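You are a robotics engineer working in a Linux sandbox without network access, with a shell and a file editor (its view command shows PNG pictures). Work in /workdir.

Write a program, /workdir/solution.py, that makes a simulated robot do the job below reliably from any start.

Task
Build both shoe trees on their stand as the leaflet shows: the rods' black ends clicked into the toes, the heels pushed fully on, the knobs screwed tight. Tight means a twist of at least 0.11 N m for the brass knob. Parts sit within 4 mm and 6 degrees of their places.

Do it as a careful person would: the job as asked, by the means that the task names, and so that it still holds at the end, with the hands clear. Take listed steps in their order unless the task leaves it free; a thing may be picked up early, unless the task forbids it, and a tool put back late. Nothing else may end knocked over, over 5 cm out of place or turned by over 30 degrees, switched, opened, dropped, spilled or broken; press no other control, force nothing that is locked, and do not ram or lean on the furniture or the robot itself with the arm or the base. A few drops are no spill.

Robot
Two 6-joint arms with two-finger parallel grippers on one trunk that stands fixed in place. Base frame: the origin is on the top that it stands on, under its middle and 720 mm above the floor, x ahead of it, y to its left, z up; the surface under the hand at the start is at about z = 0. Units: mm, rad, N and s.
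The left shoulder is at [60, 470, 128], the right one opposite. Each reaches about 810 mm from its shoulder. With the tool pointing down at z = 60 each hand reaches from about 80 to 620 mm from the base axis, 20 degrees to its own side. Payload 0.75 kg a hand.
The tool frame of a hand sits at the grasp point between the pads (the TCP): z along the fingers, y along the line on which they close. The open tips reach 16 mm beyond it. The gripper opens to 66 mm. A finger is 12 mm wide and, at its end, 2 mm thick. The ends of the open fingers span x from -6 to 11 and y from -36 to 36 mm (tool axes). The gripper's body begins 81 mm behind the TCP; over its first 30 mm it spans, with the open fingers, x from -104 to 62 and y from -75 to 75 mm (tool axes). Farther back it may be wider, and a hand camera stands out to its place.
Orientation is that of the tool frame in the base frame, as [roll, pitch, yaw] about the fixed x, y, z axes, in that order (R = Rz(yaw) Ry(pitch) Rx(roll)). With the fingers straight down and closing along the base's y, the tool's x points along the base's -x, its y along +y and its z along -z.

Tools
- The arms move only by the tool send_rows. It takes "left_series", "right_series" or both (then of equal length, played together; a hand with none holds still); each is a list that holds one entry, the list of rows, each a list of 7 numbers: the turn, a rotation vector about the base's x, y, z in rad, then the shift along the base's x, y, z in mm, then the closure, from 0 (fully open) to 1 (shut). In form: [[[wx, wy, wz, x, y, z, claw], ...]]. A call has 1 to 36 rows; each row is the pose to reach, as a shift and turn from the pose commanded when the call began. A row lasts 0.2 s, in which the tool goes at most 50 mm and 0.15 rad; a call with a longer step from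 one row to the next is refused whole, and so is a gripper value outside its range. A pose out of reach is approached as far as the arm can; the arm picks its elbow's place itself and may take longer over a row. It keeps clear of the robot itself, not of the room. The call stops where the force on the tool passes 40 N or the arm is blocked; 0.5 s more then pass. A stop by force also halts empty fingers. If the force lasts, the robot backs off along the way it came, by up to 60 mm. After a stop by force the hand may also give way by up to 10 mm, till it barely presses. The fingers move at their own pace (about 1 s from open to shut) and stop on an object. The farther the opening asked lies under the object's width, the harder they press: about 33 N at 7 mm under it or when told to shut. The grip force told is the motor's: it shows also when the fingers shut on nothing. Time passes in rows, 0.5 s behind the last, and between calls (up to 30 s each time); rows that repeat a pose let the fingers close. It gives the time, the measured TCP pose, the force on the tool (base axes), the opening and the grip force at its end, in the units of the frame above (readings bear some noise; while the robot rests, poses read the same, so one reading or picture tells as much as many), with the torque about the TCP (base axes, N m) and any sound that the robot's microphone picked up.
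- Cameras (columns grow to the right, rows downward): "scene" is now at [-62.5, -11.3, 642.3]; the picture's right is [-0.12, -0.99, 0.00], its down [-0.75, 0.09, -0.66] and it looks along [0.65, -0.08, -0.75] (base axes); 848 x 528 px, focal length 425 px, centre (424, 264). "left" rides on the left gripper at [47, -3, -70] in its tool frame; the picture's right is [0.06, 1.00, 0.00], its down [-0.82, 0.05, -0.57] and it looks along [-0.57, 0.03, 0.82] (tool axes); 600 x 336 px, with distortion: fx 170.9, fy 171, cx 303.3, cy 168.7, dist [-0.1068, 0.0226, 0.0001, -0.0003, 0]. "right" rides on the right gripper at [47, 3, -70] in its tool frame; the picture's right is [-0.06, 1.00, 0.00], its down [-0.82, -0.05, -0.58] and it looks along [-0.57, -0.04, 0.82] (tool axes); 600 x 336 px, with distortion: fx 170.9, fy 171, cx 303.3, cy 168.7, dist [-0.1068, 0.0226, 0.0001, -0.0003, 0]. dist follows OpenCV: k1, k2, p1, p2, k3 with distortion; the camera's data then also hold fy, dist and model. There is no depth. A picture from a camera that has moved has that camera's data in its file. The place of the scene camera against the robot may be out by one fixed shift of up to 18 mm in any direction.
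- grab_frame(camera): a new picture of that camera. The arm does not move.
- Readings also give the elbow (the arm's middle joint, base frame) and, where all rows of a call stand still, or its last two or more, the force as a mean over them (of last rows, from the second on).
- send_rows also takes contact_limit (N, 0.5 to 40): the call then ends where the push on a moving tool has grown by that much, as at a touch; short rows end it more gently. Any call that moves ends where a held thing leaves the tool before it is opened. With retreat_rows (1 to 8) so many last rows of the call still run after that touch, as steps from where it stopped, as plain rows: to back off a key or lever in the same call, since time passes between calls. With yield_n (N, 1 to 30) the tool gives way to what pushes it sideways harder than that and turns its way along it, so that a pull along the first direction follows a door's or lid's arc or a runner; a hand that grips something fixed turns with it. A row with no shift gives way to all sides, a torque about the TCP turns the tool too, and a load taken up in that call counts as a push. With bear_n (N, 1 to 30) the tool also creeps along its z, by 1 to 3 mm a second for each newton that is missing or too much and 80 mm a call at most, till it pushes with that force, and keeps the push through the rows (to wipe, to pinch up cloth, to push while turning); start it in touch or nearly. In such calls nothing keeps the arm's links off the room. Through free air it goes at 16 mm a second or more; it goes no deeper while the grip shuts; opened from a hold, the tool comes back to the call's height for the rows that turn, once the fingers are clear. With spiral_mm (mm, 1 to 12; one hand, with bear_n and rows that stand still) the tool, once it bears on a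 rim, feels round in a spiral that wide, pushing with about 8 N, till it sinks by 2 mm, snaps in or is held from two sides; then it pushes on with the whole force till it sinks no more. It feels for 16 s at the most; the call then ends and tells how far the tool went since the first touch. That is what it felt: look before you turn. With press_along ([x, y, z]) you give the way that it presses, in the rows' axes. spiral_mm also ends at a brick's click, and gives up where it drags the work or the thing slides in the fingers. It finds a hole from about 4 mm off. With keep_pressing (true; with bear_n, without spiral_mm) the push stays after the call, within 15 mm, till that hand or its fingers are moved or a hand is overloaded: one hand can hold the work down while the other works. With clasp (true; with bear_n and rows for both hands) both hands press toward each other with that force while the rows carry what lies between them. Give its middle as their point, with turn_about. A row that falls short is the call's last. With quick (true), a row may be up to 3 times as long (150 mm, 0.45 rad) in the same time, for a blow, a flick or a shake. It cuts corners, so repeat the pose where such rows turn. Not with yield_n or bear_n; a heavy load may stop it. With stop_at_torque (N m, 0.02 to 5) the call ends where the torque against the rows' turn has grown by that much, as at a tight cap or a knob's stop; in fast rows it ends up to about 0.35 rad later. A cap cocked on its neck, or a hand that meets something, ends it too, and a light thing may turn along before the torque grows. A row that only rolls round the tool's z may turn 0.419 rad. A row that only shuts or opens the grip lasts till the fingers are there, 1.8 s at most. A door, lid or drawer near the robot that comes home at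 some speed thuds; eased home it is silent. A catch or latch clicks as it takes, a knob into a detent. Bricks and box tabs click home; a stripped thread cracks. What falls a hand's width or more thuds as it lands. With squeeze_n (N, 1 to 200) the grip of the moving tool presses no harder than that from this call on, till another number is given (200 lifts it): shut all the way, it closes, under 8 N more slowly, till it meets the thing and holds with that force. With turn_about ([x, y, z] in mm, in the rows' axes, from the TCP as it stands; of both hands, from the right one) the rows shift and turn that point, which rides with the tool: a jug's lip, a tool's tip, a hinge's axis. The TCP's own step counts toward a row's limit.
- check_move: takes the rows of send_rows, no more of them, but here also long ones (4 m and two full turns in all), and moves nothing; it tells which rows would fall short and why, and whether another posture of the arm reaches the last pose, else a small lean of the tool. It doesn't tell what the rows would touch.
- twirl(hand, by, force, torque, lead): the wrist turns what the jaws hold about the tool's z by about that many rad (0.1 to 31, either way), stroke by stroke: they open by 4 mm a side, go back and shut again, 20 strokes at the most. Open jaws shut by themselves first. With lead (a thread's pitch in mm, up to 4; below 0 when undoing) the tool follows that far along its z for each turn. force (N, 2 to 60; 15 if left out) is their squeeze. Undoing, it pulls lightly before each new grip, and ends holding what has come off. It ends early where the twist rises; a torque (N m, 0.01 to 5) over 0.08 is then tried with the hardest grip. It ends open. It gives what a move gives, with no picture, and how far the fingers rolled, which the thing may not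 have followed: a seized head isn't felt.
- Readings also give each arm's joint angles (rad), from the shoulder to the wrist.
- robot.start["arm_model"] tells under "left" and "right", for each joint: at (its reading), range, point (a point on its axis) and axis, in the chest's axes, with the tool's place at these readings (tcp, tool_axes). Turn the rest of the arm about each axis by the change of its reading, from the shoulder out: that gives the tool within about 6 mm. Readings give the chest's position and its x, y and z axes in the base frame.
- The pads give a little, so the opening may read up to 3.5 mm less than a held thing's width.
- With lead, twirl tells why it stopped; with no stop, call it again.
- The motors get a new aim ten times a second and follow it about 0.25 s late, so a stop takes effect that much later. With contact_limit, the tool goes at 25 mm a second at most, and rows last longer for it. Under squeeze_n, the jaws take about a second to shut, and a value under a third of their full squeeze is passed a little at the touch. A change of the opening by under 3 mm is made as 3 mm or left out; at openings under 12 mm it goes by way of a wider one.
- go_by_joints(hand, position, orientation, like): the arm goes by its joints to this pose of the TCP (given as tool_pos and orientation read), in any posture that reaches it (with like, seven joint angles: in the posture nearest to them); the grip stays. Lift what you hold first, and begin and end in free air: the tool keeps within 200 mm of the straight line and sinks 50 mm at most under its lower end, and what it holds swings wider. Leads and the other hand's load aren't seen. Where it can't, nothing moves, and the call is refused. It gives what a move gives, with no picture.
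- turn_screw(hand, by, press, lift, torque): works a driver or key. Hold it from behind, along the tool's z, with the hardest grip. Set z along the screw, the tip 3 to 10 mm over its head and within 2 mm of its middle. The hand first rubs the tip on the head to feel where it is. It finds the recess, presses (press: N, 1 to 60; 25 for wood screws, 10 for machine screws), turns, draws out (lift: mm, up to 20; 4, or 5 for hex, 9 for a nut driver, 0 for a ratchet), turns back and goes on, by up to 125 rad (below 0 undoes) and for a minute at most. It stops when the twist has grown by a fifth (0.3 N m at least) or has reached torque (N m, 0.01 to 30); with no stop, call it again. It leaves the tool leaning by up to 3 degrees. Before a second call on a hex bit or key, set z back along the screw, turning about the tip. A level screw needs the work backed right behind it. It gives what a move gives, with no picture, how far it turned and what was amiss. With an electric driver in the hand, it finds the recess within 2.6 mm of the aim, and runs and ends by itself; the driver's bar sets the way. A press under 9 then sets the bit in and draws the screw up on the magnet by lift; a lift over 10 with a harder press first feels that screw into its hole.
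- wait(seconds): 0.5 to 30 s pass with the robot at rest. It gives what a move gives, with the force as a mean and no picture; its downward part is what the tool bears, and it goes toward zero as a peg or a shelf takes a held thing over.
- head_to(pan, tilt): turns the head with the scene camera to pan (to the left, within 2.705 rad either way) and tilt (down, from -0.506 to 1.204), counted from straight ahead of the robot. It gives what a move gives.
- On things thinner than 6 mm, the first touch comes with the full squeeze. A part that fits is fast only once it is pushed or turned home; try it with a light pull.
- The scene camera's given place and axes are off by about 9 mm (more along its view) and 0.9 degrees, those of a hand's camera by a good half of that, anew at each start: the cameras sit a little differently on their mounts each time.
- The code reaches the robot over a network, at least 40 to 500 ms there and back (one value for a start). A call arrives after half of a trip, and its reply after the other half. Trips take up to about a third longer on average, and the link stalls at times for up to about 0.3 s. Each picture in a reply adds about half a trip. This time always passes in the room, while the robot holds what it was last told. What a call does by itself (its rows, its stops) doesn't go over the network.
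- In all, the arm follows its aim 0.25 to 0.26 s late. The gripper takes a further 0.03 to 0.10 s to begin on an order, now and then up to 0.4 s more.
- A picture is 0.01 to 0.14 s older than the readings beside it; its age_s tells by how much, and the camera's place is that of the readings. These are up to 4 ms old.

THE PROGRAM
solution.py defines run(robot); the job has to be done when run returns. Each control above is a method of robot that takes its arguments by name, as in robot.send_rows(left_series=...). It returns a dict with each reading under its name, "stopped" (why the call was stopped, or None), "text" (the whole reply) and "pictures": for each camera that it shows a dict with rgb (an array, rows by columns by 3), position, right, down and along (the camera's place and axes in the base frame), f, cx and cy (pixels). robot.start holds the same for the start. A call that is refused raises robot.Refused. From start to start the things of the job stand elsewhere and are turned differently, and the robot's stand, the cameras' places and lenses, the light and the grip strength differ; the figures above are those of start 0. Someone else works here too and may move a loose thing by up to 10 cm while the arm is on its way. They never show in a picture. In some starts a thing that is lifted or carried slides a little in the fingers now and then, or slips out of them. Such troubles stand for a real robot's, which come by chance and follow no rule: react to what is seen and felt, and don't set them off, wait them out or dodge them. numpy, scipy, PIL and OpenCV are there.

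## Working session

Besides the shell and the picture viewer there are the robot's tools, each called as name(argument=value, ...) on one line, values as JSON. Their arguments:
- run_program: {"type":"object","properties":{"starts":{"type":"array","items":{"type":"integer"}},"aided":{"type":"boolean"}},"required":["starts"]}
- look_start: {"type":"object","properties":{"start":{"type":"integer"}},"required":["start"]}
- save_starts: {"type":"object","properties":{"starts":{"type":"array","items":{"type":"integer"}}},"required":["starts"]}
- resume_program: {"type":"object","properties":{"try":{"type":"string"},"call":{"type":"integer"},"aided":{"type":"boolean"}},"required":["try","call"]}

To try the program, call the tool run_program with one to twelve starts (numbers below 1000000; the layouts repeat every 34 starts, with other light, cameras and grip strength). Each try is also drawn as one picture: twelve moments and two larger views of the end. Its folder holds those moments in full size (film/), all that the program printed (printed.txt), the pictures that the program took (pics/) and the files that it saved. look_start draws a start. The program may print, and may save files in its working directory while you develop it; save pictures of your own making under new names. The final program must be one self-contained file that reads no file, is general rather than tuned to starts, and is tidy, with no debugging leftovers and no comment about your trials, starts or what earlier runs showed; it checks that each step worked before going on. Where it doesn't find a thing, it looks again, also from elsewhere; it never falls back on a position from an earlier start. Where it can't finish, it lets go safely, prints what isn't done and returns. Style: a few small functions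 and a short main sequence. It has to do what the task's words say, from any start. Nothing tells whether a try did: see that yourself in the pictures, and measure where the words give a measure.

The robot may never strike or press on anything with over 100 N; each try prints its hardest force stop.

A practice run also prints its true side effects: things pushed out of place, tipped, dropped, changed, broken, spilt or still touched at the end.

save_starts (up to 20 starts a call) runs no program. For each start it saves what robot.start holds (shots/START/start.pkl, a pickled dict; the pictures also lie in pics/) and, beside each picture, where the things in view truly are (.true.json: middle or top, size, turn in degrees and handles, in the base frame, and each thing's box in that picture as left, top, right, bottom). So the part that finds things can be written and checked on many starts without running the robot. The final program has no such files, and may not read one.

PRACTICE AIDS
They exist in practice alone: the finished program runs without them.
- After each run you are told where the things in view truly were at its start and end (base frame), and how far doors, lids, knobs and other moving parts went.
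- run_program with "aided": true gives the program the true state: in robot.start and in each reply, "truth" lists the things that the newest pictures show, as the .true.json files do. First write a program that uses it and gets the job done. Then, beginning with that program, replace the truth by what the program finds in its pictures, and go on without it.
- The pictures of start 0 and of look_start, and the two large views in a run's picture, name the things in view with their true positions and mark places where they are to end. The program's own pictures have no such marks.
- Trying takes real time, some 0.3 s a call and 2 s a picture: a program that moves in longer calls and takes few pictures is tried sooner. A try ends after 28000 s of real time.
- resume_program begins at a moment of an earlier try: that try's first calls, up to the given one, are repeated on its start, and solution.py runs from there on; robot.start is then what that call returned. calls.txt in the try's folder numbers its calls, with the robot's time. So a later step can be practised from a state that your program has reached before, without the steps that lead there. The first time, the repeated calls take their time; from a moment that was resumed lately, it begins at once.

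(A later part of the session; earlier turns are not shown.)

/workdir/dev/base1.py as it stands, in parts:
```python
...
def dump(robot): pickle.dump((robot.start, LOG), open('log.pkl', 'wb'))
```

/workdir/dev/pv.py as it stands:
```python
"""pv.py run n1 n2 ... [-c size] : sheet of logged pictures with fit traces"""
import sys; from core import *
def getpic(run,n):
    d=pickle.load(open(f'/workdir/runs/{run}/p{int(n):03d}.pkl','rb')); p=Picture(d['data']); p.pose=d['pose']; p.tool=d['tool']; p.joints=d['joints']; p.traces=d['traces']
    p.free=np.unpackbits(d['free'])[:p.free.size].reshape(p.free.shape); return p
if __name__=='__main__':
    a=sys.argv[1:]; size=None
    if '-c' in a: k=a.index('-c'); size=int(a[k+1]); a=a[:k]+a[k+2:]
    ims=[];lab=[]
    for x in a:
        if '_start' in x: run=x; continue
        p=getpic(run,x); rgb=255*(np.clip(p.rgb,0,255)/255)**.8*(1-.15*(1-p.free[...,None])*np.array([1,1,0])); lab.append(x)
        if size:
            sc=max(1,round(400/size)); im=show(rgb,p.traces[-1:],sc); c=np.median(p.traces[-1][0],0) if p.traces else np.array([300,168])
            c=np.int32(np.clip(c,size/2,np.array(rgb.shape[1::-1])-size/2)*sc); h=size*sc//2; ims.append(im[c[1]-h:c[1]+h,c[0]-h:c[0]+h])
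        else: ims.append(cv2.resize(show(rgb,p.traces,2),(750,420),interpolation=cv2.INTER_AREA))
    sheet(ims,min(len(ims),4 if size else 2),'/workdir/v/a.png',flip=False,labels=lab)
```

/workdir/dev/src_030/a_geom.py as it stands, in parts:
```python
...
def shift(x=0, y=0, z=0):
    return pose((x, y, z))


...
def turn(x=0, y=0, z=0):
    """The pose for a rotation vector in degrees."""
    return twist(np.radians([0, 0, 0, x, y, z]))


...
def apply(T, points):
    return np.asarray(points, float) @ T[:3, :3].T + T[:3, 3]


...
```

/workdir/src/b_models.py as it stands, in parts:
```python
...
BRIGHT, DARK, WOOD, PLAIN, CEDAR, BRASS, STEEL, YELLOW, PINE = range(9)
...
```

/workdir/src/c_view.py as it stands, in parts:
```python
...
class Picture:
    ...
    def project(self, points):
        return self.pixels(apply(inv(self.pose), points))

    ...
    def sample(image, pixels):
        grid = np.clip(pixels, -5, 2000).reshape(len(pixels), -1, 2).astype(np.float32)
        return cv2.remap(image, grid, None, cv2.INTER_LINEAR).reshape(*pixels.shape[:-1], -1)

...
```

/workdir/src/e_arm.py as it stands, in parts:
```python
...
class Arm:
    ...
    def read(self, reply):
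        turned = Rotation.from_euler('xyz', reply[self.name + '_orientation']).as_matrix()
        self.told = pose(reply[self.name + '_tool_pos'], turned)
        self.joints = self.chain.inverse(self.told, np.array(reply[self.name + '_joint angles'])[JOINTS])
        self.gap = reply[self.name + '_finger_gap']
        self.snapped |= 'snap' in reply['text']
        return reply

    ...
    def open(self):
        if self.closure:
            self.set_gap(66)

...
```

```bash
cd /workdir; grep '# check' runs/032_start4081/log.txt | head -5 | cut -c1-220; sed -n '/RECOVER 0/,/find ->/p' runs/032_start4107/log.txt | grep -E 'best|recognise|fit_part' | cut -c1-220; sed -n '/RECOVER 0/,/DONE 0/p' runs/032_start4107/log.txt | grep -E 'fit_part' | cut -c1-200; grep -h ' best ' runs/032_start*/log.txt | cut -c1-110; N=$(sed -n '/RECOVER 0/,/find ->/p' runs/032_start4107/log.txt | grep -o 'recognise pic[0-9]*' | head -1 | grep -o '[0-9]*'); python dev/pv.py 032_start4107 $N $((N+1)) -c 130
```

```text
51 119s   # check right hand would fall short: row 18, 19, 20 (row 18: the arm would meet the robot's body; short by 11.0 mm and 0.0 rad; no clear posture reaches the last pose from here)
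52 119s   # check right hand would fall short: row 20 (row 20: the arm would meet the robot's body; short by 14.0 mm and 0.0 rad; no clear posture reaches the last pose from here; it does with the tool turned by [-0.471,
54 119s   # check right hand would fall short: row 10, 11, 12 (row 10: the arm would meet the robot's body; short by 17.0 mm and 0.0 rad; no clear posture reaches the last pose from here)
55 119s   # check right hand would fall short: row 14, 15, 16 (row 14: joint 6 at its end (1 is at the shoulder); short by 14.0 mm and 0.0 rad; another posture of the arm reaches the last pose)
56 119s    # check right hand would fall short: row 19, 20 (row 19: the arm would meet the robot's body; short by 10.0 mm and 0.0 rad; no clear posture reaches the last pose from here)
92 221s    best Fit(0.70 n46 <-191.1 -185.3 0.1 | h-81.3 z(-0.0 -0.0 +)> [-0.1  0.8  0.1  0.  -0.   0.4])
92 221s    fit_part pic21 Heel <-191.1 -185.3 0.1 | h-81.3 z(-0.0 -0.0 +)> arr -> Fit(0.56 n47 <-191.1 -185.3 0.2 | h-81.3 z(-0.1 -0.0 +)> [-0.  -0.   0.1  0.  -0.   0. ])
92 221s   recognise pic21 Heel <-186.6 -186.0 0.0 | h-0.0 z(0.0 0.0 +)> -> <-191.1 -185.3 0.1 | h-81.3 z(-0.0 -0.0 +)>
92 221s    fit_part pic21 Heel <-191.1 -185.3 0.1 | h-81.3 z(-0.0 -0.0 +)> arr -> Fit(0.56 n47 <-191.1 -185.3 0.2 | h-81.3 z(-0.1 -0.0 +)> [-0.  -0.   0.1  0.  -0.   0. ])
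99 247s  fit_part pic22 Heel <-191.1 -185.3 0.1 | h-81.3 z(-0.0 -0.0 +)> arr -> Fit(0.34 n27 <-190.4 -191.3 0.1 | h-80.2 z(-0.1 -0.0 +)> [ 0.7 -6.  -0.   0.  -0.1  1.1])
102 251s  fit_part pic23 Heel <-190.4 -191.3 0.1 | h-81.3 z(-0.0 -0.0 +)> arr -> Fit(0.37 n31 <-188.8 -190.0 -0.1 | h-80.4 z(-0.1 0.0 +)> [ 1.6  1.4 -0.1 -0.  -0.1  0.9])
107 259s  fit_part pic24 Heel <10.8 -0.0 37.2 | h90.0 z(0.2 0.0 -)> arr <-177.8 -189.2 37.3 | h8.6 z(-0.2 0.1 -)> -> Fit(0.24 n15 <20.6 2.0 27.9 | h89.6 z(-14.4 0.6 -)> [ 4.3  2.2 -8.1  0.5 14.5 -0.4]
111 270s fit_part pic25 Heel <20.6 2.0 27.9 | h89.6 z(-14.4 0.6 -)> arr <-49.2 -107.4 105.9 | h90.0 z(-0.0 -0.4 -)> -> Fit(0.11 n7 <28.0 3.4 29.7 | h88.8 z(-17.3 2.0 -)> [ 6.3  2.1  2.2  1.2  3.  -1.2
111 270s fit_part pic25 Heel <25.1 2.0 22.7 | h89.6 z(-29.4 0.6 -)> arr <-49.2 -107.4 105.9 | h90.0 z(-0.0 -0.4 -)> -> Fit(0.25 n16 <23.4 2.2 25.2 | h89.7 z(-19.4 0.5 -)> [ 1.6  0.2  0.6 -0.  -9.9  0.
111 270s fit_part pic25 Heel <14.8 2.0 31.8 | h89.6 z(0.6 0.6 -)> arr <-49.2 -107.4 105.9 | h90.0 z(-0.0 -0.4 -)> -> Fit(0.23 n14 <20.3 3.2 28.6 | h89.6 z(-8.7 -0.0 -)> [ 1.9  1.  -2.6 -0.6  9.4  0. ]
111 270s fit_part pic25 Heel <28.2 2.0 16.5 | h89.5 z(-44.4 0.6 -)> arr <-49.2 -107.4 105.9 | h90.0 z(-0.0 -0.4 -)> -> Fit(0.48 n23 <30.1 2.9 17.4 | h88.8 z(-72.0 0.7 -)> [-2.8  1.  10.4  0.1 27.6 -0.
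111 270s fit_part pic25 Heel <8.2 2.0 34.0 | h89.6 z(15.6 0.6 -)> arr <-49.2 -107.4 105.9 | h90.0 z(-0.0 -0.4 -)> -> Fit(0.27 n18 <29.4 2.3 40.0 | h88.8 z(5.2 0.8 -)> [17.1  0.4  5.6  0.3 10.5 -0.8])
111 270s fit_part pic25 Heel <20.6 2.0 39.9 | h89.6 z(-14.4 0.6 -)> arr <-49.2 -107.4 105.9 | h90.0 z(-0.0 -0.4 -)> -> Fit(0.09 n6 <24.1 3.2 28.2 | h89.4 z(-18.9 1.3 -)> [  1.9   1.6 -11.1   0.6   4.5
111 270s fit_part pic25 Heel <28.2 2.0 34.3 | h89.6 z(-29.4 0.6 -)> arr <-49.2 -107.4 105.9 | h90.0 z(-0.0 -0.4 -)> -> Fit(0.30 n19 <17.2 2.7 31.1 | h89.6 z(-7.4 0.2 -)> [ -3.3   0.6  -6.6  -0.4 -22. 
111 270s fit_part pic25 Heel <11.7 2.0 43.4 | h89.6 z(0.6 0.6 -)> arr <-49.2 -107.4 105.9 | h90.0 z(-0.0 -0.4 -)> -> Fit(0.11 n8 <20.3 2.3 38.5 | h89.4 z(3.6 0.9 -)> [ 9.7  0.4 -5.   0.3 -2.9 -0.2])
111 270s fit_part pic25 Heel <34.2 2.0 26.9 | h89.5 z(-44.4 0.6 -)> arr <-49.2 -107.4 105.9 | h90.0 z(-0.0 -0.4 -)> -> Fit(0.12 n7 <29.6 2.2 17.5 | h89.6 z(-37.4 1.1 -)> [ -2.7   0.4 -11.3   0.5  -6.9
111 270s fit_part pic25 Heel <2.2 2.0 44.4 | h89.6 z(15.6 0.6 -)> arr <-49.2 -107.4 105.9 | h90.0 z(-0.0 -0.4 -)> -> Fit(0.25 n16 <11.9 2.3 35.2 | h90.0 z(-1.7 1.1 -)> [ 3.   0.5 -9.5  0.4 17.4  0.4])
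50 119s    best Fit(0.93 n80 <-163.7 -359.6 4.7 | h-15.6 z(-9.9 0.4 +)> [ 0.2 -0.   0.3  0.1 -0.3 -0. ])
71 148s    best Fit(1.02 n73 <-75.2 -396.9 9.0 | h0.6 z(0.0 0.0 +)> [ 0.3 -0.1  0.  -0.   0.  -0.1])
113 226s    best Fit(0.78 n81 <-167.9 -184.8 25.1 | h10.6 z(-79.4 -10.6 -)> [ 0.2  0.1 -0.8 -3.8 -0.4 -0.1])
146 313s    best Fit(1.08 n78 <23.5 -357.0 9.0 | h1.5 z(-0.0 0.0 +)> [-0.2  0.3 -0.  -0.  -0.   0.3])
176 365s    best Fit(1.04 n73 <-49.6 -119.0 32.5 | h0.0 z(-0.0 -0.1 +)> [-0.3 -0.7 -0.1  0.1 -0.  -0.2])
211 446s    best Fit(0.75 n78 <27.3 -158.8 32.9 | h166.9 z(-8.2 -64.9 +)> [-0.2  0.1  0.  -1.5 -1.6 -0.4])
243 529s    best Fit(1.02 n73 <21.2 -356.7 9.0 | h1.3 z(-0.0 0.1 +)> [ 0.   0.3 -0.  -0.1 -0.   0.5])
49 126s    best Fit(0.92 n77 <-166.7 -284.9 5.3 | h-36.1 z(-10.6 -0.7 +)> [ 0.  -0.1  0.2  0.1 -0.   0.1])
92 221s    best Fit(0.70 n46 <-191.1 -185.3 0.1 | h-81.3 z(-0.0 -0.0 +)> [-0.1  0.8  0.1  0.  -0.   0.4])
126 319s    best Fit(0.91 n107 <-51.0 -207.1 35.0 | h75.3 z(14.8 75.2 +)> [-0.3  0.2 -0.  -0.  -0.1 -0.1])
133 345s    best Fit(1.08 n79 <-69.1 -405.0 9.1 | h6.2 z(-0.0 0.0 +)> [ 0.7  0.3  0.1 -0.  -0.   0.1])
140 361s    best Fit(0.90 n106 <-51.6 -207.5 35.0 | h75.0 z(15.0 75.0 +)> [-0.4  0.1 -0.  -0.  -0.1  0. ])
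147 387s    best Fit(1.06 n77 <-69.3 -405.2 9.1 | h6.3 z(-0.0 0.0 +)> [ 1.   0.4  0.  -0.  -0.   0.2])
154 402s    best Fit(0.83 n99 <-51.2 -207.4 34.9 | h75.1 z(14.9 75.1 +)> [-0.5 -0.  -0.1  0.  -0.1  0.1])
161 428s    best Fit(1.08 n79 <-69.2 -405.1 9.0 | h6.3 z(-0.0 0.0 +)> [ 0.6  0.3  0.  -0.  -0.   0.3])
168 443s    best Fit(0.90 n106 <-51.5 -206.9 35.0 | h75.2 z(14.8 75.2 +)> [-0.4  0.1 -0.  -0.  -0.1  0. ])
175 469s    best Fit(1.09 n80 <-69.4 -404.9 9.0 | h6.4 z(-0.0 0.0 +)> [ 0.7  0.4  0.  -0.  -0.   0.2])
182 485s    best Fit(0.89 n105 <-51.6 -206.8 34.9 | h75.3 z(14.7 75.3 +)> [-0.5  0.  -0.1  0.  -0.1  0.1])
189 511s    best Fit(1.07 n78 <-69.1 -405.0 9.1 | h6.4 z(-0.0 0.0 +)> [ 0.7  0.1  0.1 -0.  -0.  -0.1])
```

View /workdir/v/a.png

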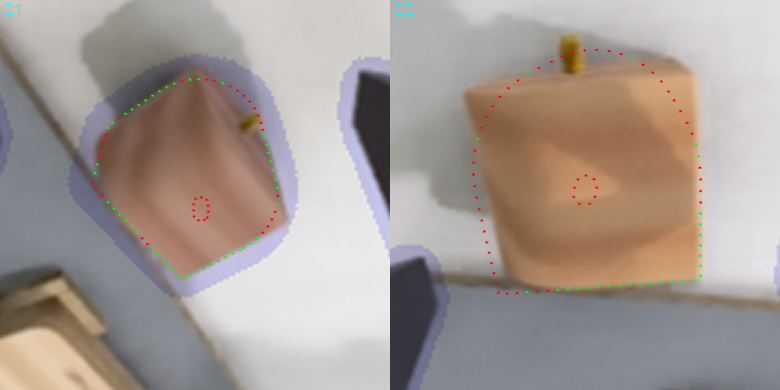

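```bash
cd /workdir; for f in runs/02[68]_start*/log.txt runs/032_start*/log.txt; do awk '/> take +right Heel/{n=2; next} /fit_part/&&n>0{n--; match($0,/Fit\([0-9.]+/); printf "%s ", substr($0,RSTART+4,RLENGTH-4)}' $f; done | tr ' ' '\n' | sort -n | head -12 | tr '\n' ' '; echo; cat > dev/y11.py <<'E'
from pv import *
import re,time
def stud_seen(picture,T):
    pixels=picture.project(apply(T,[(0,0,z) for z in (47,49,51)]))
    return picture.sample(picture.maps,pixels)[:,0,[BRASS,YELLOW,CEDAR]].max(0)
items=[]
for f in sorted(glob.glob('/workdir/runs/02[689]_start*/log.txt')+glob.glob('/workdir/runs/032_start*/log.txt')):
    L=open(f).read().split('\n')
    for i,l in enumerate(L):
        m=re.search(r'recognise pic(\d+) Heel <(\S+) (\S+) (\S+) .*-> (None|<(\S+) (\S+) (\S+) \| h(\S+) z\((\S+) (\S+) (.)\))',l)
        if m: items.append((f.split('/')[-2],int(m.group(1)),[float(m.group(k)) for k in (2,3,4)],m.group(5),[x for x in L[i-3:i] if ' best ' in x][-1:]))
pickle.dump(items,open('/tmp/w/heel_items.pkl','wb')); print(len(items))
vals=[]
for run,n,rough,res,best in items:
    m=re.match(r'<(\S+) (\S+) (\S+) \| h(\S+) z\((\S+) (\S+) (.)\)',res)
    if not m: continue
    x,y,z,h,a,b=[float(g) for g in m.groups()[:6]]
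    if np.hypot(a,b)>30: continue
    T=shift(x,y,z)@turn(-b,a,0)@turn(z=h); p=getpic(run,n); v=stud_seen(p,T)
    sh=float(re.search(r'Fit\((\S+)',best[0]).group(1)) if best else -1
    vals.append((*v,sh,run,n))
vals.sort(); 
for v in vals[:24]: print(np.round(v[:4],2),*v[4:])
print(np.percentile([v[:4] for v in vals],[5,25,50],axis=0))
E
cd dev; time python y11.py
```

```text
0.28 0.34 0.37 0.61 0.65 0.65 0.65 0.67 0.67 0.68 0.69 0.69 
268Traceback (most recent call last):
  File "/workdir/dev/y11.py", line 19, in <module>
    T=shift(x,y,z)@turn(-b,a,0)@turn(z=h); p=getpic(run,n); v=stud_seen(p,T)
                                                              ~~~~~~~~~^^^^^
  File "/workdir/dev/y11.py", line 5, in stud_seen
    return picture.sample(picture.maps,pixels)[:,0,[BRASS,YELLOW,CEDAR]].max(0)
           ~~~~~~~~~~~~~~~~~~~~~~~~~~~~~~~~~~~^^^^^^^^^^^^^^^^^^^^^^^^^^
IndexError: too many indices for array: array is 2-dimensional, but 3 were indexed

real	0m1.388s
user	0m1.406s
sys	0m0.178s
```

```bash
cd /workdir/dev; sed -i 's/\[:,0,\[BRASS/[:,[BRASS/' y11.py; time python y11.py
```

```text
268
[0.   0.   0.   1.09] 028_start3068 75
[0.   0.31 0.63 0.67] 029_start2041 38
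[0.   0.31 0.51 0.82] 029_start2052 55
[0.   0.32 0.7  0.79] 029_start2052 37
[0.   0.32 1.   0.86] 029_start2045 41
[0.   0.34 1.   0.83] 029_start2056 43
[0.   0.34 0.5  0.84] 029_start2056 49
[0.   0.36 0.91 0.68] 029_start2056 83
[0.   0.36 1.   0.71] 029_start2047 164
[0.   0.38 0.91 0.7 ] 029_start2056 75
[0.   0.39 1.   0.89] 029_start2047 213
[0.   0.39 0.95 0.8 ] 029_start2041 44
[0.   0.39 0.75 0.69] 029_start2047 26
[0.   0.39 0.82 0.81] 029_start2052 50
[0.   0.4  0.75 0.71] 029_start2047 23
[0.   0.41 1.   0.87] 029_start2047 43
[0.   0.41 1.   0.78] 029_start2045 47
[0.   0.41 0.93 0.79] 029_start2056 88
[0.   0.41 0.96 0.7 ] 032_start4107 21
[0.   0.41 1.   0.77] 029_start2056 91
[0.   0.41 1.   0.79] 029_start2047 49
[0.   0.41 1.   0.78] 029_start2043 107
[0.   0.42 1.   0.78] 029_start2045 63
[0.   0.42 1.   0.67] 029_start2047 196
[[0.   0.34 0.   0.7 ]
 [0.62 0.88 0.   0.9 ]
 [0.9  0.97 0.   0.98]]
real	0m5.939s
user	0m5.616s
sys	0m0.382s
```

```bash
cd /workdir; wc -l src/*.py; cat src/f_find.py
```

```text
   90 src/a_geom.py
  233 src/b_models.py
  151 src/c_view.py
  106 src/d_chain.py
  264 src/e_arm.py
  191 src/f_find.py
  303 src/g_bench.py
  492 src/h_steps.py
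 1830 total


# ---------------------------------------------------------------- finding things

def fit_pose(picture, edges, T, cov, middle=(0, 0, 0), frame=np.eye(4)):
    """Refines a pose given in `frame`; `cov` is about the point `middle`, in that frame's axes."""
    pivot = shift(*apply(T, middle))
    before, after = inv(picture.pose) @ frame @ pivot, inv(pivot) @ T
    fit = Fit(picture, edges, lambda x: before @ twist(x) @ after, np.zeros(6), cov)
    fit.pose = pivot @ twist(fit.x) @ after
    return fit


def fit_part(picture, part, T, cov, frame=np.eye(4)):
    return fit_pose(picture, part.edges, T, cov, part.middle, frame)


def fit_stand(picture):
    """The stand's pose in the base frame, as the scene camera has it."""
    xs, ys = np.arange(100, 600, 2.0), np.arange(-500, 500, 2.0)
    pine = picture.maps[..., WOOD] - picture.maps[..., CEDAR] - picture.maps[..., BRASS]
    mask = cv2.morphologyEx(np.uint8(picture.from_above(pine, xs, ys, 25) > 0.4), cv2.MORPH_OPEN, np.ones((9, 9)))
    contours = cv2.findContours(mask, cv2.RETR_EXTERNAL, cv2.CHAIN_APPROX_NONE)[0]
    if not contours:
        return None
    (v, u), _, angle = cv2.minAreaRect(max(contours, key=cv2.contourArea))
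    guess = shift(xs[0] + 2 * u, ys[0] + 2 * v) @ turn(z=-((angle + 45) % 90 - 45))
    fits = [fit_pose(picture, stand_edges, shift(z=z) @ guess, spread((9, 1.5))) for z in (0, -15, 15)]
    fit = max(fits, key=lambda fit: fit.count)
    return fit.pose if fit.share > 0.5 else None


def find_stand(robot):
    for pan, tilt in (None, None), (0, 0.9), (0.3, 1), (-0.3, 1):
        if pan is not None:
            robot.head_to(pan=pan, tilt=tilt)
        T = fit_stand(grab(robot, 'scene'))
        if T is not None:
            return shift(*T[:2, 3]) @ turn(z=heading(T))
    raise Failed('the stand was not found')


def resting(part, rotation, spot):
    """The pose of a part that lies on the ground, turned so, with its middle over a spot."""
    T = pose(rotation=rotation[:3, :3]) @ shift(*-part.middle)
    return shift(spot[0], spot[1], ground(spot) - apply(T, part.body)[:, 2].min()) @ T


def spot_of(part, T):
    return apply(T, part.middle)


def nearest_first(part, poses, point):
    return sorted(poses, key=lambda T: norm(spot_of(part, T) - point))


def on_table(point):
    return -290 < point[0] < 175 and abs(point[1]) < 600


def patches(picture, part):
    """Rough poses for the patches that have the part's colour and about its size."""
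    mask = np.uint8(cv2.GaussianBlur(picture.maps[..., part.cue], (0, 0), 1) > 0.3) & picture.free
    _, labels, stats, middles = cv2.connectedComponentsWithStats(mask)
    spots = []
    for k in np.flatnonzero(stats[:, cv2.CC_STAT_AREA] > 20)[1:]:
        spot = picture.on_level(middles[k], 25)
        spot = picture.on_level(middles[k], ground(spot) + part.middle[2])
        shape = cv2.convexHull(np.float32(picture.project(apply(resting(part, np.eye(4), spot), part.body))))
        size = stats[k, cv2.CC_STAT_AREA] / max(cv2.contourArea(shape), 1)
        if on_table(spot) and 0.3 < size < 1.5:
            spots.append(spot)
        elif on_table(spot) and 1.5 <= size < 3.5:
            pixels = np.float32(np.argwhere(labels == k)[:, ::-1])
            halves = cv2.kmeans(pixels, 2, None, (cv2.TERM_CRITERIA_MAX_ITER, 10, 0), 2, cv2.KMEANS_PP_CENTERS)[2]
            spots += list(picture.on_level(halves, spot[2]))
    return [shift(*spot - part.middle) for spot in spots]


def rod_likeness(picture, poses):
    """How much the picture shows a bar with a black end at each of these poses."""
    places = [(8, 5), (8, 14), (8, 28), (11, -110), *((11, y) for y in range(-6, -95, -11))]
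    pattern = np.array([[(side * x, y, 0, 1) for side in (-1, 0, 1)] for x, y in places])
    pixels = picture.project(np.einsum('nij,psj->npsi', poses[:, :3], pattern))
    left, middle, right = np.moveaxis(picture.sample(picture.maps, pixels)[..., [BRIGHT, WOOD]], 2, 0)
    steel = np.median(middle[:, 4:], axis=1, keepdims=True)
    way = unit(steel - np.median(np.concatenate([left[:, 4:], right[:, 4:]], 1), axis=1, keepdims=True))
    stands_out = np.minimum(((middle - left) * way).sum(2), ((middle - right) * way).sum(2))
    bar = np.sort((stands_out * picture.sees(pixels).all(2))[:, 4:], axis=1)[:, 1:7].mean(1)
    ends = ((steel - middle[:, 3:4]) * way).sum(2)[:, 0]
    around = np.c_[(left + right)[:, :2, 0].mean(1) / 2, middle[:, 2, 0], steel[:, 0, 0] - 0.7]
    black = around.min(1) - middle[:, :2, 0].max(1)
    return np.minimum(bar, 2 * ends).clip(0) * black.clip(0) * (1 - steel[:, 0, 1]) * (1 - middle[:, 0, 1])


def bars(picture):
    """Rough poses for the rods: dark spots from which a bar leads away."""
    xs, ys = np.arange(-290, 175, 2.0), np.arange(-480, 70, 2.0)
    light = picture.from_above(picture.maps[..., BRIGHT], xs, ys, 23)
    dark = cv2.GaussianBlur(light, (0, 0), 4) - cv2.GaussianBlur(light, (0, 0), 1.5)
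    peaks = (dark > 0.05) & (dark == cv2.dilate(dark, np.ones((5, 5)))) & (cv2.erode(light, np.ones((7, 7))) > 0)
    turns = np.array([turn(z=yaw) @ shift(y=y) for yaw in range(0, 360, 3) for y in (-6, -11)])
    found = []
    for row, column in np.argwhere(peaks):
        poses = shift(xs[row], ys[column], 23) @ turns
        scores = rod_likeness(picture, poses)
        found.append((scores.max(), poses[scores.argmax()]))
    rods = []
    for score, T in sorted(found, key=lambda item: -item[0]):
        apart = [np.abs(apply(inv(other), spot_of(Rod, T)) - Rod.middle)[:2] > (15, 90) for other in rods]
        if score > 0.05 and on_table(spot_of(Rod, T)) and all(map(any, apart)):
            rods.append(T)
    return rods


def sightings(picture, part):
    return bars(picture) if part is Rod else patches(picture, part)


def overlap(picture, part, T):
    """How well the part's silhouette at a pose agrees with the patch of its colour (0 to 1)."""
    pixels = picture.project(apply(T, part.body))
    drawn = cv2.fillConvexPoly(np.zeros_like(picture.free), cv2.convexHull(np.int32(np.rint(pixels))), 1)
    around = cv2.dilate(drawn, np.ones((15, 15))) & picture.free
    coloured = np.uint8(picture.maps[..., part.cue] > 0.3) & around
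    return (drawn & coloured).sum() / max(((drawn | coloured) & around).sum(), 1)


def guesses(picture, part, rough, rest):
    """The poses worth fitting for a part that was sighted roughly and lies in one of its ways."""
    spot = spot_of(part, rough)
    if part is Rod:
        flanks = apply(rough, [[(x, y, 0) for y in range(-90, 0, 2)] for x in (-8, 8)])
        wood = picture.sample(picture.maps, picture.project(flanks))[..., WOOD]
        on_rests = ground(spot) == BOARD_TOP and (wood > 0.5).sum(1).min() >= 3
        return [shift(*picture.on_level(picture.project(spot), ground(spot) + (14 if on_rests else 5)) - spot) @ rough]
    turns = [resting(part, turn(z=yaw) @ rest, spot) for yaw in range(0, 360, 20)]
    return sorted(turns, key=lambda T: -overlap(picture, part, T))[:5]


def fits_from(picture, part, guess):
    """Fits a part as leaning and as lying flat. Flat is the likelier, and fallen over the least likely."""
    loose = fit_part(picture, part, guess, spread(((4, 4, 3), (5, 5, 8)))).pose
    flat = shift(*spot_of(part, loose)[:2] - spot_of(part, guess)[:2]) @ guess
    flat = about(spot_of(part, flat), turn(z=np.degrees(step_between(guess, loose)[5]))) @ flat
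    leaning, lying = fit_part(picture, part, loose, spread((2, 3))), fit_part(picture, part, flat, FLAT)
    doubt = 0.2 * (lean(guess) > 45)
    leaning.share, lying.share = leaning.share - doubt, lying.share + 0.15 - doubt
    return leaning, lying


def recognise(picture, part, rough):
    """Fits a part that was sighted roughly, the right way up or else fallen over. Gives its pose, or None."""
    fits = []
    for rests in part.rests[:1], part.rests[1:]:
        fits += [fit for rest in rests for guess in guesses(picture, part, rough, rest)
                 for fit in fits_from(picture, part, guess)]
        best = max(fits, key=lambda fit: fit.share * (fit.count > 25))
        if best.share > 0.85:
            break
    note('best', best)  # dev
    return best.pose if best.share > 0.65 and best.count > 25 else None


def neighbours(picture, spot):
    """The heels and knobs in a picture with their rough poses, or exact ones for the heels close to a spot."""
    found = [(Knob, T) for T in sightings(picture, Knob)]
    for T in sightings(picture, Heel):
        exact = recognise(picture, Heel, T) if norm(spot_of(Heel, T) - spot) < 100 else None
        found.append((Heel, T if exact is None else exact))
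    return found


def meeting(pictures, spots):
    """The point nearest to the lines of sight through a spot of each picture."""
    eyes = [picture.pose[:3, 3] for picture in pictures]
    across = [np.eye(3) - np.outer(ray, ray) for ray in unit(np.subtract(spots, eyes))]
    return np.linalg.solve(sum(across), sum(plane @ eye for plane, eye in zip(across, eyes)))


def recognise_knob(pictures, spots):
    """Tells from two low views how a knob lies. Gives its pose, or None."""
    spot = meeting(pictures, spots)
    guesses = [shift(*spot) @ rest @ shift(*-Knob.middle) for rest in Knob.rests]
    pairs = [[fit_part(picture, Knob, T, spread((2, (0.2, 0.2, 6)))) for picture in pictures] for T in guesses]
    fits = max(pairs, key=lambda fits: sum(fit.share for fit in fits))
    note('knob shares', str(np.round([[fit.share for fit in fits] for fits in pairs], 2).T.tolist()))  # dev
    if min(fit.share for fit in fits) < 0.55:
        return None
    between = stepped(fits[0].pose, step_between(fits[0].pose, fits[1].pose) / 2)
    return resting(Knob, between, meeting(pictures, [spot_of(Knob, fit.pose) for fit in fits]))
```

```bash
cd /workdir; cat src/g_bench.py; cat dev/y11.py; cat dev/pv.py
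```

```text
# ---------------------------------------------------------------- the bench

class Bench:
    """The two arms, calibrated to the stand, and what is known of the parts."""

    def __init__(self, robot):
        self.robot, self.stand, self.placed, self.loose = robot, find_stand(robot), {}, []
        self.arms = self.left, self.right = Arm(robot, 'left', self.stand), Arm(robot, 'right', self.stand)
        self.left.other, self.right.other = self.right, self.left
        self.pressed, self.back, self.misses = None, LEAFLETS, 0
        self.sighted, self.hemmed_in, self.failed_grips = [], [], []
        self.knack = np.array([0.7, 0, -0.5])

    def park(self, arm):
        x, y, _ = arm.chain.shoulder
        goal = inv(self.stand) @ shift(x + 200, 0.6 * y, 290) @ hand(-np.sign(y) * 40)
        if norm(step_between(arm.pose, goal)[:3]) > 25:
            arm.travel(goal)

    def masked(self, picture, spared=None):
        for (part, *_), T in self.placed.items():
            if part is not spared:
                picture.cover(part, T)
        return picture

    def anchor(self, moved):
        """Keeps the frame on the stand, which has moved so."""
        moved = shift(*moved[:2, 3]) @ turn(z=heading(moved))
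        self.stand = self.stand @ moved
        for arm in self.arms:
            arm.calibration.foot_as_told = inv(moved) @ arm.calibration.foot_as_told

    def locate(self, arm):
        """Looks where the stand is now, since its board slides easily."""
        side = np.sign(arm.chain.shoulder[1])
        for _ in range(3):
            if self.view(arm, np.array([0, side * 70, STAND_TOP]), 230, -side * 90, 0.3):
                fit = fit_pose(self.masked(arm.look()), stand_edges, np.eye(4), spread(((6, 6, 0.2), (0.05, 0.05, 1))))
                if fit.share > 0.55:
                    return self.anchor(fit.pose)
            self.park(arm)
            self.anchor(inv(self.stand) @ find_stand(self.robot))
        raise Failed('the stand was lost from view')

    def clearance(self, arm, tool, gap):
        """How far a hand keeps from the room, the robot and the parts. Its tips may come near the ground."""
        own = hand_points(gap)
        points = apply(tool, own)
        gaps = [self.back + 0.45 * points[:, 2] - points[:, 0],
                (points[:, 2] - ground(points)) * np.where(own[:, 2] > 0, 30, 1),
                *(outside(points, box) for box in (FENCE, *CRADLES)),
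                *(outside(apply(inv(arm.other.pose), points), box) - 20 for box in HAND),
                outside(apply(self.stand, points), [(-60, -50, 0), (65, 50, 90)])]
        things = [(part, T) for (part, *_), T in self.placed.items()] + self.loose
        return np.min(gaps + [beyond(apply(inv(T), points), part.body) for part, T in things])

    def view(self, arm, spot, distance, facing=None, above=0.1, pitches=(0, -20, 20, -40), unlike=None):
        """Brings a hand's camera to bear on a spot, from whichever side it can, or from another than `unlike`."""
        yaws = [] if facing is None else [facing, facing + 180]
        yaws += list(arm.bearing(spot) + np.roll([0, 45, -45, 90, -90, 135, -135], -self.misses))
        for farther, pitch, yaw in product((1, 1.2), pitches, yaws):
            goal = arm.viewing(spot, farther * distance, hand(yaw, pitch), above)
            sight = unit(spot - apply(goal, arm.calibration.mount_as_told[:3, 3]))
            if ((unlike is None or sight @ unit(spot - unlike.pose[:3, 3]) < 0.85)
                    and norm(arm.outward(goal[:3, 3])) > 170 and arm.reaches(goal)
                    and self.clearance(arm, goal, 66) > 10 and arm.allows(arm.route(goal))):
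                arm.open()
                arm.travel(goal)
                return True
        return False

    def overviews(self, arms):
        """Pictures of the table: from the head, then from the hands."""
        for arm in arms * 2:
            picture = grab(self.robot, 'scene')
            stand = fit_stand(picture)
            picture.pose = inv(self.stand if stand is None else stand) @ picture.pose
            yield self.masked(picture)
            for x, y in (-130, 200), (50, 200), (50, 420), (-130, 420), (-130, 0), (30, 0):
                if self.view(self.use(arm, arms), np.array([x, np.sign(arm.chain.shoulder[1]) * y, 0]), 330):
                    yield self.masked(arm.look())
            self.park(arm)

    def use(self, arm, arms):
        """Gets the other arm out of the way of this one."""
        for other in arms:
            if other is not arm and other.pose[2, 3] < 280:
                self.park(other)
        return arm

    def close_up(self, arm, part, rough, unlike=None):
        """Gives a close picture of a part that was sighted and its rough pose in it, following it if it has moved."""
        for _ in range(3):
            spot = spot_of(part, rough)
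            how = {Rod: (175, heading(rough), 0.5), Knob: (150, None, 0.1, (27, 15, 0, -20))}.get(part, (190,))
            if not self.view(arm, spot, *how, unlike=unlike):
                break
            picture = self.masked(arm.look())
            near = nearest_first(part, sightings(picture, part), spot)
            if not near or norm(spot_of(part, near[0]) - spot) > 140:
                break
            rough = near[0]
            if norm(spot_of(part, rough) - spot) < 25:
                return picture, rough
        raise Failed(f'the {part.name} is not seen from near')

    def examine(self, arm, part, rough):
        """Looks closely at a part that was sighted and gives its pose."""
        picture, rough = self.close_up(arm, part, rough)
        if part is Knob:
            other, again = self.close_up(arm, part, rough, picture)
            T = recognise_knob([picture, other], [spot_of(part, rough), spot_of(part, again)])
        else:
            T = recognise(picture, part, rough)
        if T is None:
            raise Failed(f'this is no {part.name}')
        picture.cover(part, T, 6)
        self.loose = neighbours(picture, spot_of(part, T))
        return T

    def candidates(self, arms, part, toward, expected):
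        yield from expected
        for picture in self.overviews(arms):
            self.sighted = nearest_first(part, sightings(picture, part), toward)[:4]
            yield from sorted(self.sighted,
                              key=lambda T: sum(norm(spot_of(part, T) - spot) < 25 for spot in self.hemmed_in))

    def find(self, arms, part, toward, *expected):
        """Looks for a loose part, the nearest to a point first. Gives the arm that is at it, and its pose."""
        self.loose = []
        for rough in self.candidates(arms, part, toward, expected):
            arm = min(arms, key=lambda arm: norm(arm.outward(spot_of(part, rough) - (0, 50, 0))))
            with suppress(Failed):
                return arm, self.examine(self.use(arm, arms), part, rough)
            self.misses += 1
        raise Failed(f'no {part.name} was found')

    def vacant(self, part, T, spots, apart):
        """The spots to put a part at that lie so far apart from the other things that were seen."""
        others = [spot_of(part, other) for other in self.sighted + [other for _, other in self.loose]]
        others = [other for other in others if norm(other - spot_of(part, T)) > 20]
        return [spot for spot in spots if all(norm((other - spot)[:2]) > apart for other in others)]

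    def room(self, arm, goal, gap):
        """The clearance of a hand that comes in to a pose, fingers first."""
        way = goal, goal @ shift(z=-55)
        upright = goal[2, 2] < -0.6 and abs(goal[2, 1]) < 0.45
        untried = all(norm(step_between(goal, other) * [1, 1, 1, 60, 60, 60]) > 8 for other in self.failed_grips)
        if upright and untried and all(map(arm.reaches, way)):
            return min(self.clearance(arm, G, gap) for G in way)
        return -np.inf

    def choose(self, arm, part, T, grips, places):
        """The first of the places, with the first of the grips, for which the hand has room at both ends."""
        self.back = max(self.back, apply(T, part.body)[:, 0].max() + 2)
        rooms = [self.room(arm, T @ grip, part.opening) for grip in grips]
        for needed in 8, 3, -3:
            fitting = [grip for grip, room in zip(grips, rooms) if room > needed]
            for place in places:
                for grip in list(fitting):
                    if self.room(arm, place @ grip, part.opening) > needed:
                        nearer = shift(*-6 * unit(arm.outward(T[:3, 3])), -4) @ T @ grip
                        if arm.allows([*arm.route(T @ grip @ shift(z=-55)), nearer]):
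                            return grip, place
                        fitting = [other for other in fitting if other is not grip]
        self.hemmed_in.append(spot_of(part, T))
        raise Failed(f'there is no room to take the {part.name}')

    def take(self, arm, part, T, grip):
        """Takes hold of a part, watching that it stays where it was."""
        self.failed_grips.append(T @ grip)
        arm.set_gap(part.opening)
        arm.travel(T @ grip @ shift(z=-55))
        for back in 24, 10:
            fit = fit_part(self.masked(arm.look(), part), part, T, spread(((3, 3, 0.3), (0.3, 0.3, 2))))
            if fit.share < 0.3 or norm(step_between(T, fit.pose)[:3]) > 7:
                raise Failed(f'the {part.name} is no longer where it was')
            if part in (Heel, Knob):
                T = shift(*step_between(T, fit.pose)[:2]) @ T
            arm.move(T @ grip @ shift(z=-back), 10)
        arm.move(T @ grip, 10)
        arm.settle(T @ grip, 1.2)
        arm.set_gap(0)
        if abs(arm.gap + 1.5 - part.width) > 4:
            arm.set_gap(part.opening)
            raise Failed(f'the {part.name} was missed')
        self.failed_grips.pop()
        arm.hold = Hold(arm, part, T)
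        return arm.hold

    def press(self, x):
        """Presses a toe into its recess with the left fingertips, which also keeps the board from sliding."""
        arm = self.left
        if self.pressed != x:
            self.clear()
            self.locate(self.right)
            goal = shift(x, TOE_BACK + 80, RECESS_FLOOR + 31) @ hand(-90, 45) @ shift(-8, 0, -16)
            arm.set_gap(0)
            arm.travel(shift(0, 6, 22) @ goal, 110)
            arm.move(shift(0, 2, 8) @ goal, 8)
            self.pressed = x
            arm.glide([shift(0, -1, -3) @ goal])
            arm.press(np.array([0, -5, -17]))

    def let_up(self):
        if self.pressed is not None:
            self.pressed = None
            self.left.relax()
            self.left.move(shift(0, 10, 55) @ self.left.pose)

    def clear(self):
        """Puts back what the hands hold and takes them away."""
        for arm in self.right, self.left:
            for attempt in range(3):
                with suppress(*MISHAPS, self.robot.Refused):
                    hold = arm.hold
                    if arm.holds and hold.origin is not None and attempt == 0:
                        hold.put_down(hold.origin, 75)
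                    elif hold:
                        hold.release()
                    if arm is self.left:
                        self.let_up()
                    self.park(arm)
                    break


class Hold:
    """A part in a hand. `pose` is the part's pose in the tool's frame."""

    def __init__(self, arm, part, T):
        self.arm, self.part = arm, part
        held = inv(arm.pose) @ T
        across = np.abs(held[1, :2]).argmax()
        squared = np.cross(held[:3, across], (0, np.sign(held[1, across]), 0))
        if part in (Rod, Heel):
            held = about(spot_of(part, held), twist(np.r_[0, 0, 0, squared])) @ held
        self.pose = shift(y=-apply(held, part.body.min(0) / 2 + part.body.max(0) / 2)[1]) @ held
        self.origin = self.where
        self.seen = None if part in (Rod, Knob) else self.see(self.pose).pose

    @property
    def where(self):
        return self.arm.pose @ self.pose

    def tool(self, T):
        """Where the hand has to be for the part to be at a pose."""
        return T @ inv(self.pose)

    def see(self, *guesses):
        """Fits the part in the fingers, from the first guess that proves good or else from the best."""
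        picture, fits = self.arm.look(), []
        for guess in guesses:
            fits.append(fit_part(picture, self.part, guess, spread(((3, 0.5, 3), (0.7, 4, 0.7))), picture.tool))
            if fits[-1].share > 0.6:
                break
        return max(fits, key=lambda fit: fit.share)

    def feel(self):
        if not self.arm.holds:
            raise Failed(f'the {self.part.name} slipped out of the fingers')

    def follow(self):
        """Follows a slip in the fingers."""
        self.feel()
        slips = product((0, 12), (0, 15, -15, 30, -30))
        fit = self.see(*(about((3, 0, 8), turn(y=pivot)) @ shift(z=slide) @ self.seen for slide, pivot in slips))
        if np.abs(apply(fit.pose, self.part.body) - apply(self.seen, self.part.body)).max() > 3:
            self.pose, self.seen = fit.pose @ inv(self.seen) @ self.pose, fit.pose

    def follow_tip(self, picture, pivots):
        """Finds how far a rod has pivoted between the fingers, from where its tip is seen."""
        self.feel()
        pinch = apply(inv(self.pose), (3, 0, 8)) * (0, 1, 0)
        guesses = [self.pose @ about(pinch, turn(x=pivot)) for pivot in pivots]
        cov = spread((0.3, (0.1, 2, 0.7)))
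        fits = [fit_pose(picture, Rod.tip_edges, guess, cov, pinch, picture.tool) for guess in guesses]
        fit = max(fits, key=lambda fit: fit.count)
        note('tip', fit, apply(inv(self.pose) @ fit.pose, (0, 20, 0)) - (0, 20, 0))  # dev
        if fit.share > 0.5:
            self.pose = fit.pose

    def carry(self, T, level):
        """Takes the part to a pose, with its underside passing at a level."""
        below = self.arm.pose[2, 3] - apply(self.where, self.part.body)[:, 2].min()
        self.arm.travel(self.tool(T), level + below)

    def put_down(self, T, level):
        self.carry(shift(z=35) @ T, level)
        if self.seen is not None:
            self.follow()
        self.arm.move(self.tool(shift(z=10) @ T), 10)
        self.arm.glide([self.tool(shift(z=-1) @ T)])
        self.arm.push(np.array([0, 0, -2]))
        note('put down', self.where)  # dev
        self.release()

    def release(self):
        self.arm.relax()
        self.arm.set_gap(min(self.part.opening, 2 * self.part.width))
        self.arm.hold = None
        self.arm.move(self.arm.pose @ shift(z=-50))
from pv import *
import re,time
def stud_seen(picture,T):
    pixels=picture.project(apply(T,[(0,0,z) for z in (47,49,51)]))
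    return picture.sample(picture.maps,pixels)[:,[BRASS,YELLOW,CEDAR]].max(0)
items=[]
for f in sorted(glob.glob('/workdir/runs/02[689]_start*/log.txt')+glob.glob('/workdir/runs/032_start*/log.txt')):
    L=open(f).read().split('\n')
    for i,l in enumerate(L):
        m=re.search(r'recognise pic(\d+) Heel <(\S+) (\S+) (\S+) .*-> (None|<(\S+) (\S+) (\S+) \| h(\S+) z\((\S+) (\S+) (.)\))',l)
        if m: items.append((f.split('/')[-2],int(m.group(1)),[float(m.group(k)) for k in (2,3,4)],m.group(5),[x for x in L[i-3:i] if ' best ' in x][-1:]))
pickle.dump(items,open('/tmp/w/heel_items.pkl','wb')); print(len(items))
vals=[]
for run,n,rough,res,best in items:
    m=re.match(r'<(\S+) (\S+) (\S+) \| h(\S+) z\((\S+) (\S+) (.)\)',res)
    if not m: continue
    x,y,z,h,a,b=[float(g) for g in m.groups()[:6]]
    if np.hypot(a,b)>30: continue
    T=shift(x,y,z)@turn(-b,a,0)@turn(z=h); p=getpic(run,n); v=stud_seen(p,T)
    sh=float(re.search(r'Fit\((\S+)',best[0]).group(1)) if best else -1
    vals.append((*v,sh,run,n))
vals.sort(); 
for v in vals[:24]: print(np.round(v[:4],2),*v[4:])
print(np.percentile([v[:4] for v in vals],[5,25,50],axis=0))
"""pv.py run n1 n2 ... [-c size] : sheet of logged pictures with fit traces"""
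import sys; from core import *
def getpic(run,n):
    d=pickle.load(open(f'/workdir/runs/{run}/p{int(n):03d}.pkl','rb')); p=Picture(d['data']); p.pose=d['pose']; p.tool=d['tool']; p.joints=d['joints']; p.traces=d['traces']
    p.free=np.unpackbits(d['free'])[:p.free.size].reshape(p.free.shape); return p
if __name__=='__main__':
    a=sys.argv[1:]; size=None
    if '-c' in a: k=a.index('-c'); size=int(a[k+1]); a=a[:k]+a[k+2:]
    ims=[];lab=[]
    for x in a:
        if '_start' in x: run=x; continue
        p=getpic(run,x); rgb=255*(np.clip(p.rgb,0,255)/255)**.8*(1-.15*(1-p.free[...,None])*np.array([1,1,0])); lab.append(x)
        if size:
            sc=max(1,round(400/size)); im=show(rgb,p.traces[-1:],sc); c=np.median(p.traces[-1][0],0) if p.traces else np.array([300,168])
            c=np.int32(np.clip(c,size/2,np.array(rgb.shape[1::-1])-size/2)*sc); h=size*sc//2; ims.append(im[c[1]-h:c[1]+h,c[0]-h:c[0]+h])
        else: ims.append(cv2.resize(show(rgb,p.traces,2),(750,420),interpolation=cv2.INTER_AREA))
    sheet(ims,min(len(ims),4 if size else 2),'/workdir/v/a.png',flip=False,labels=lab)
```

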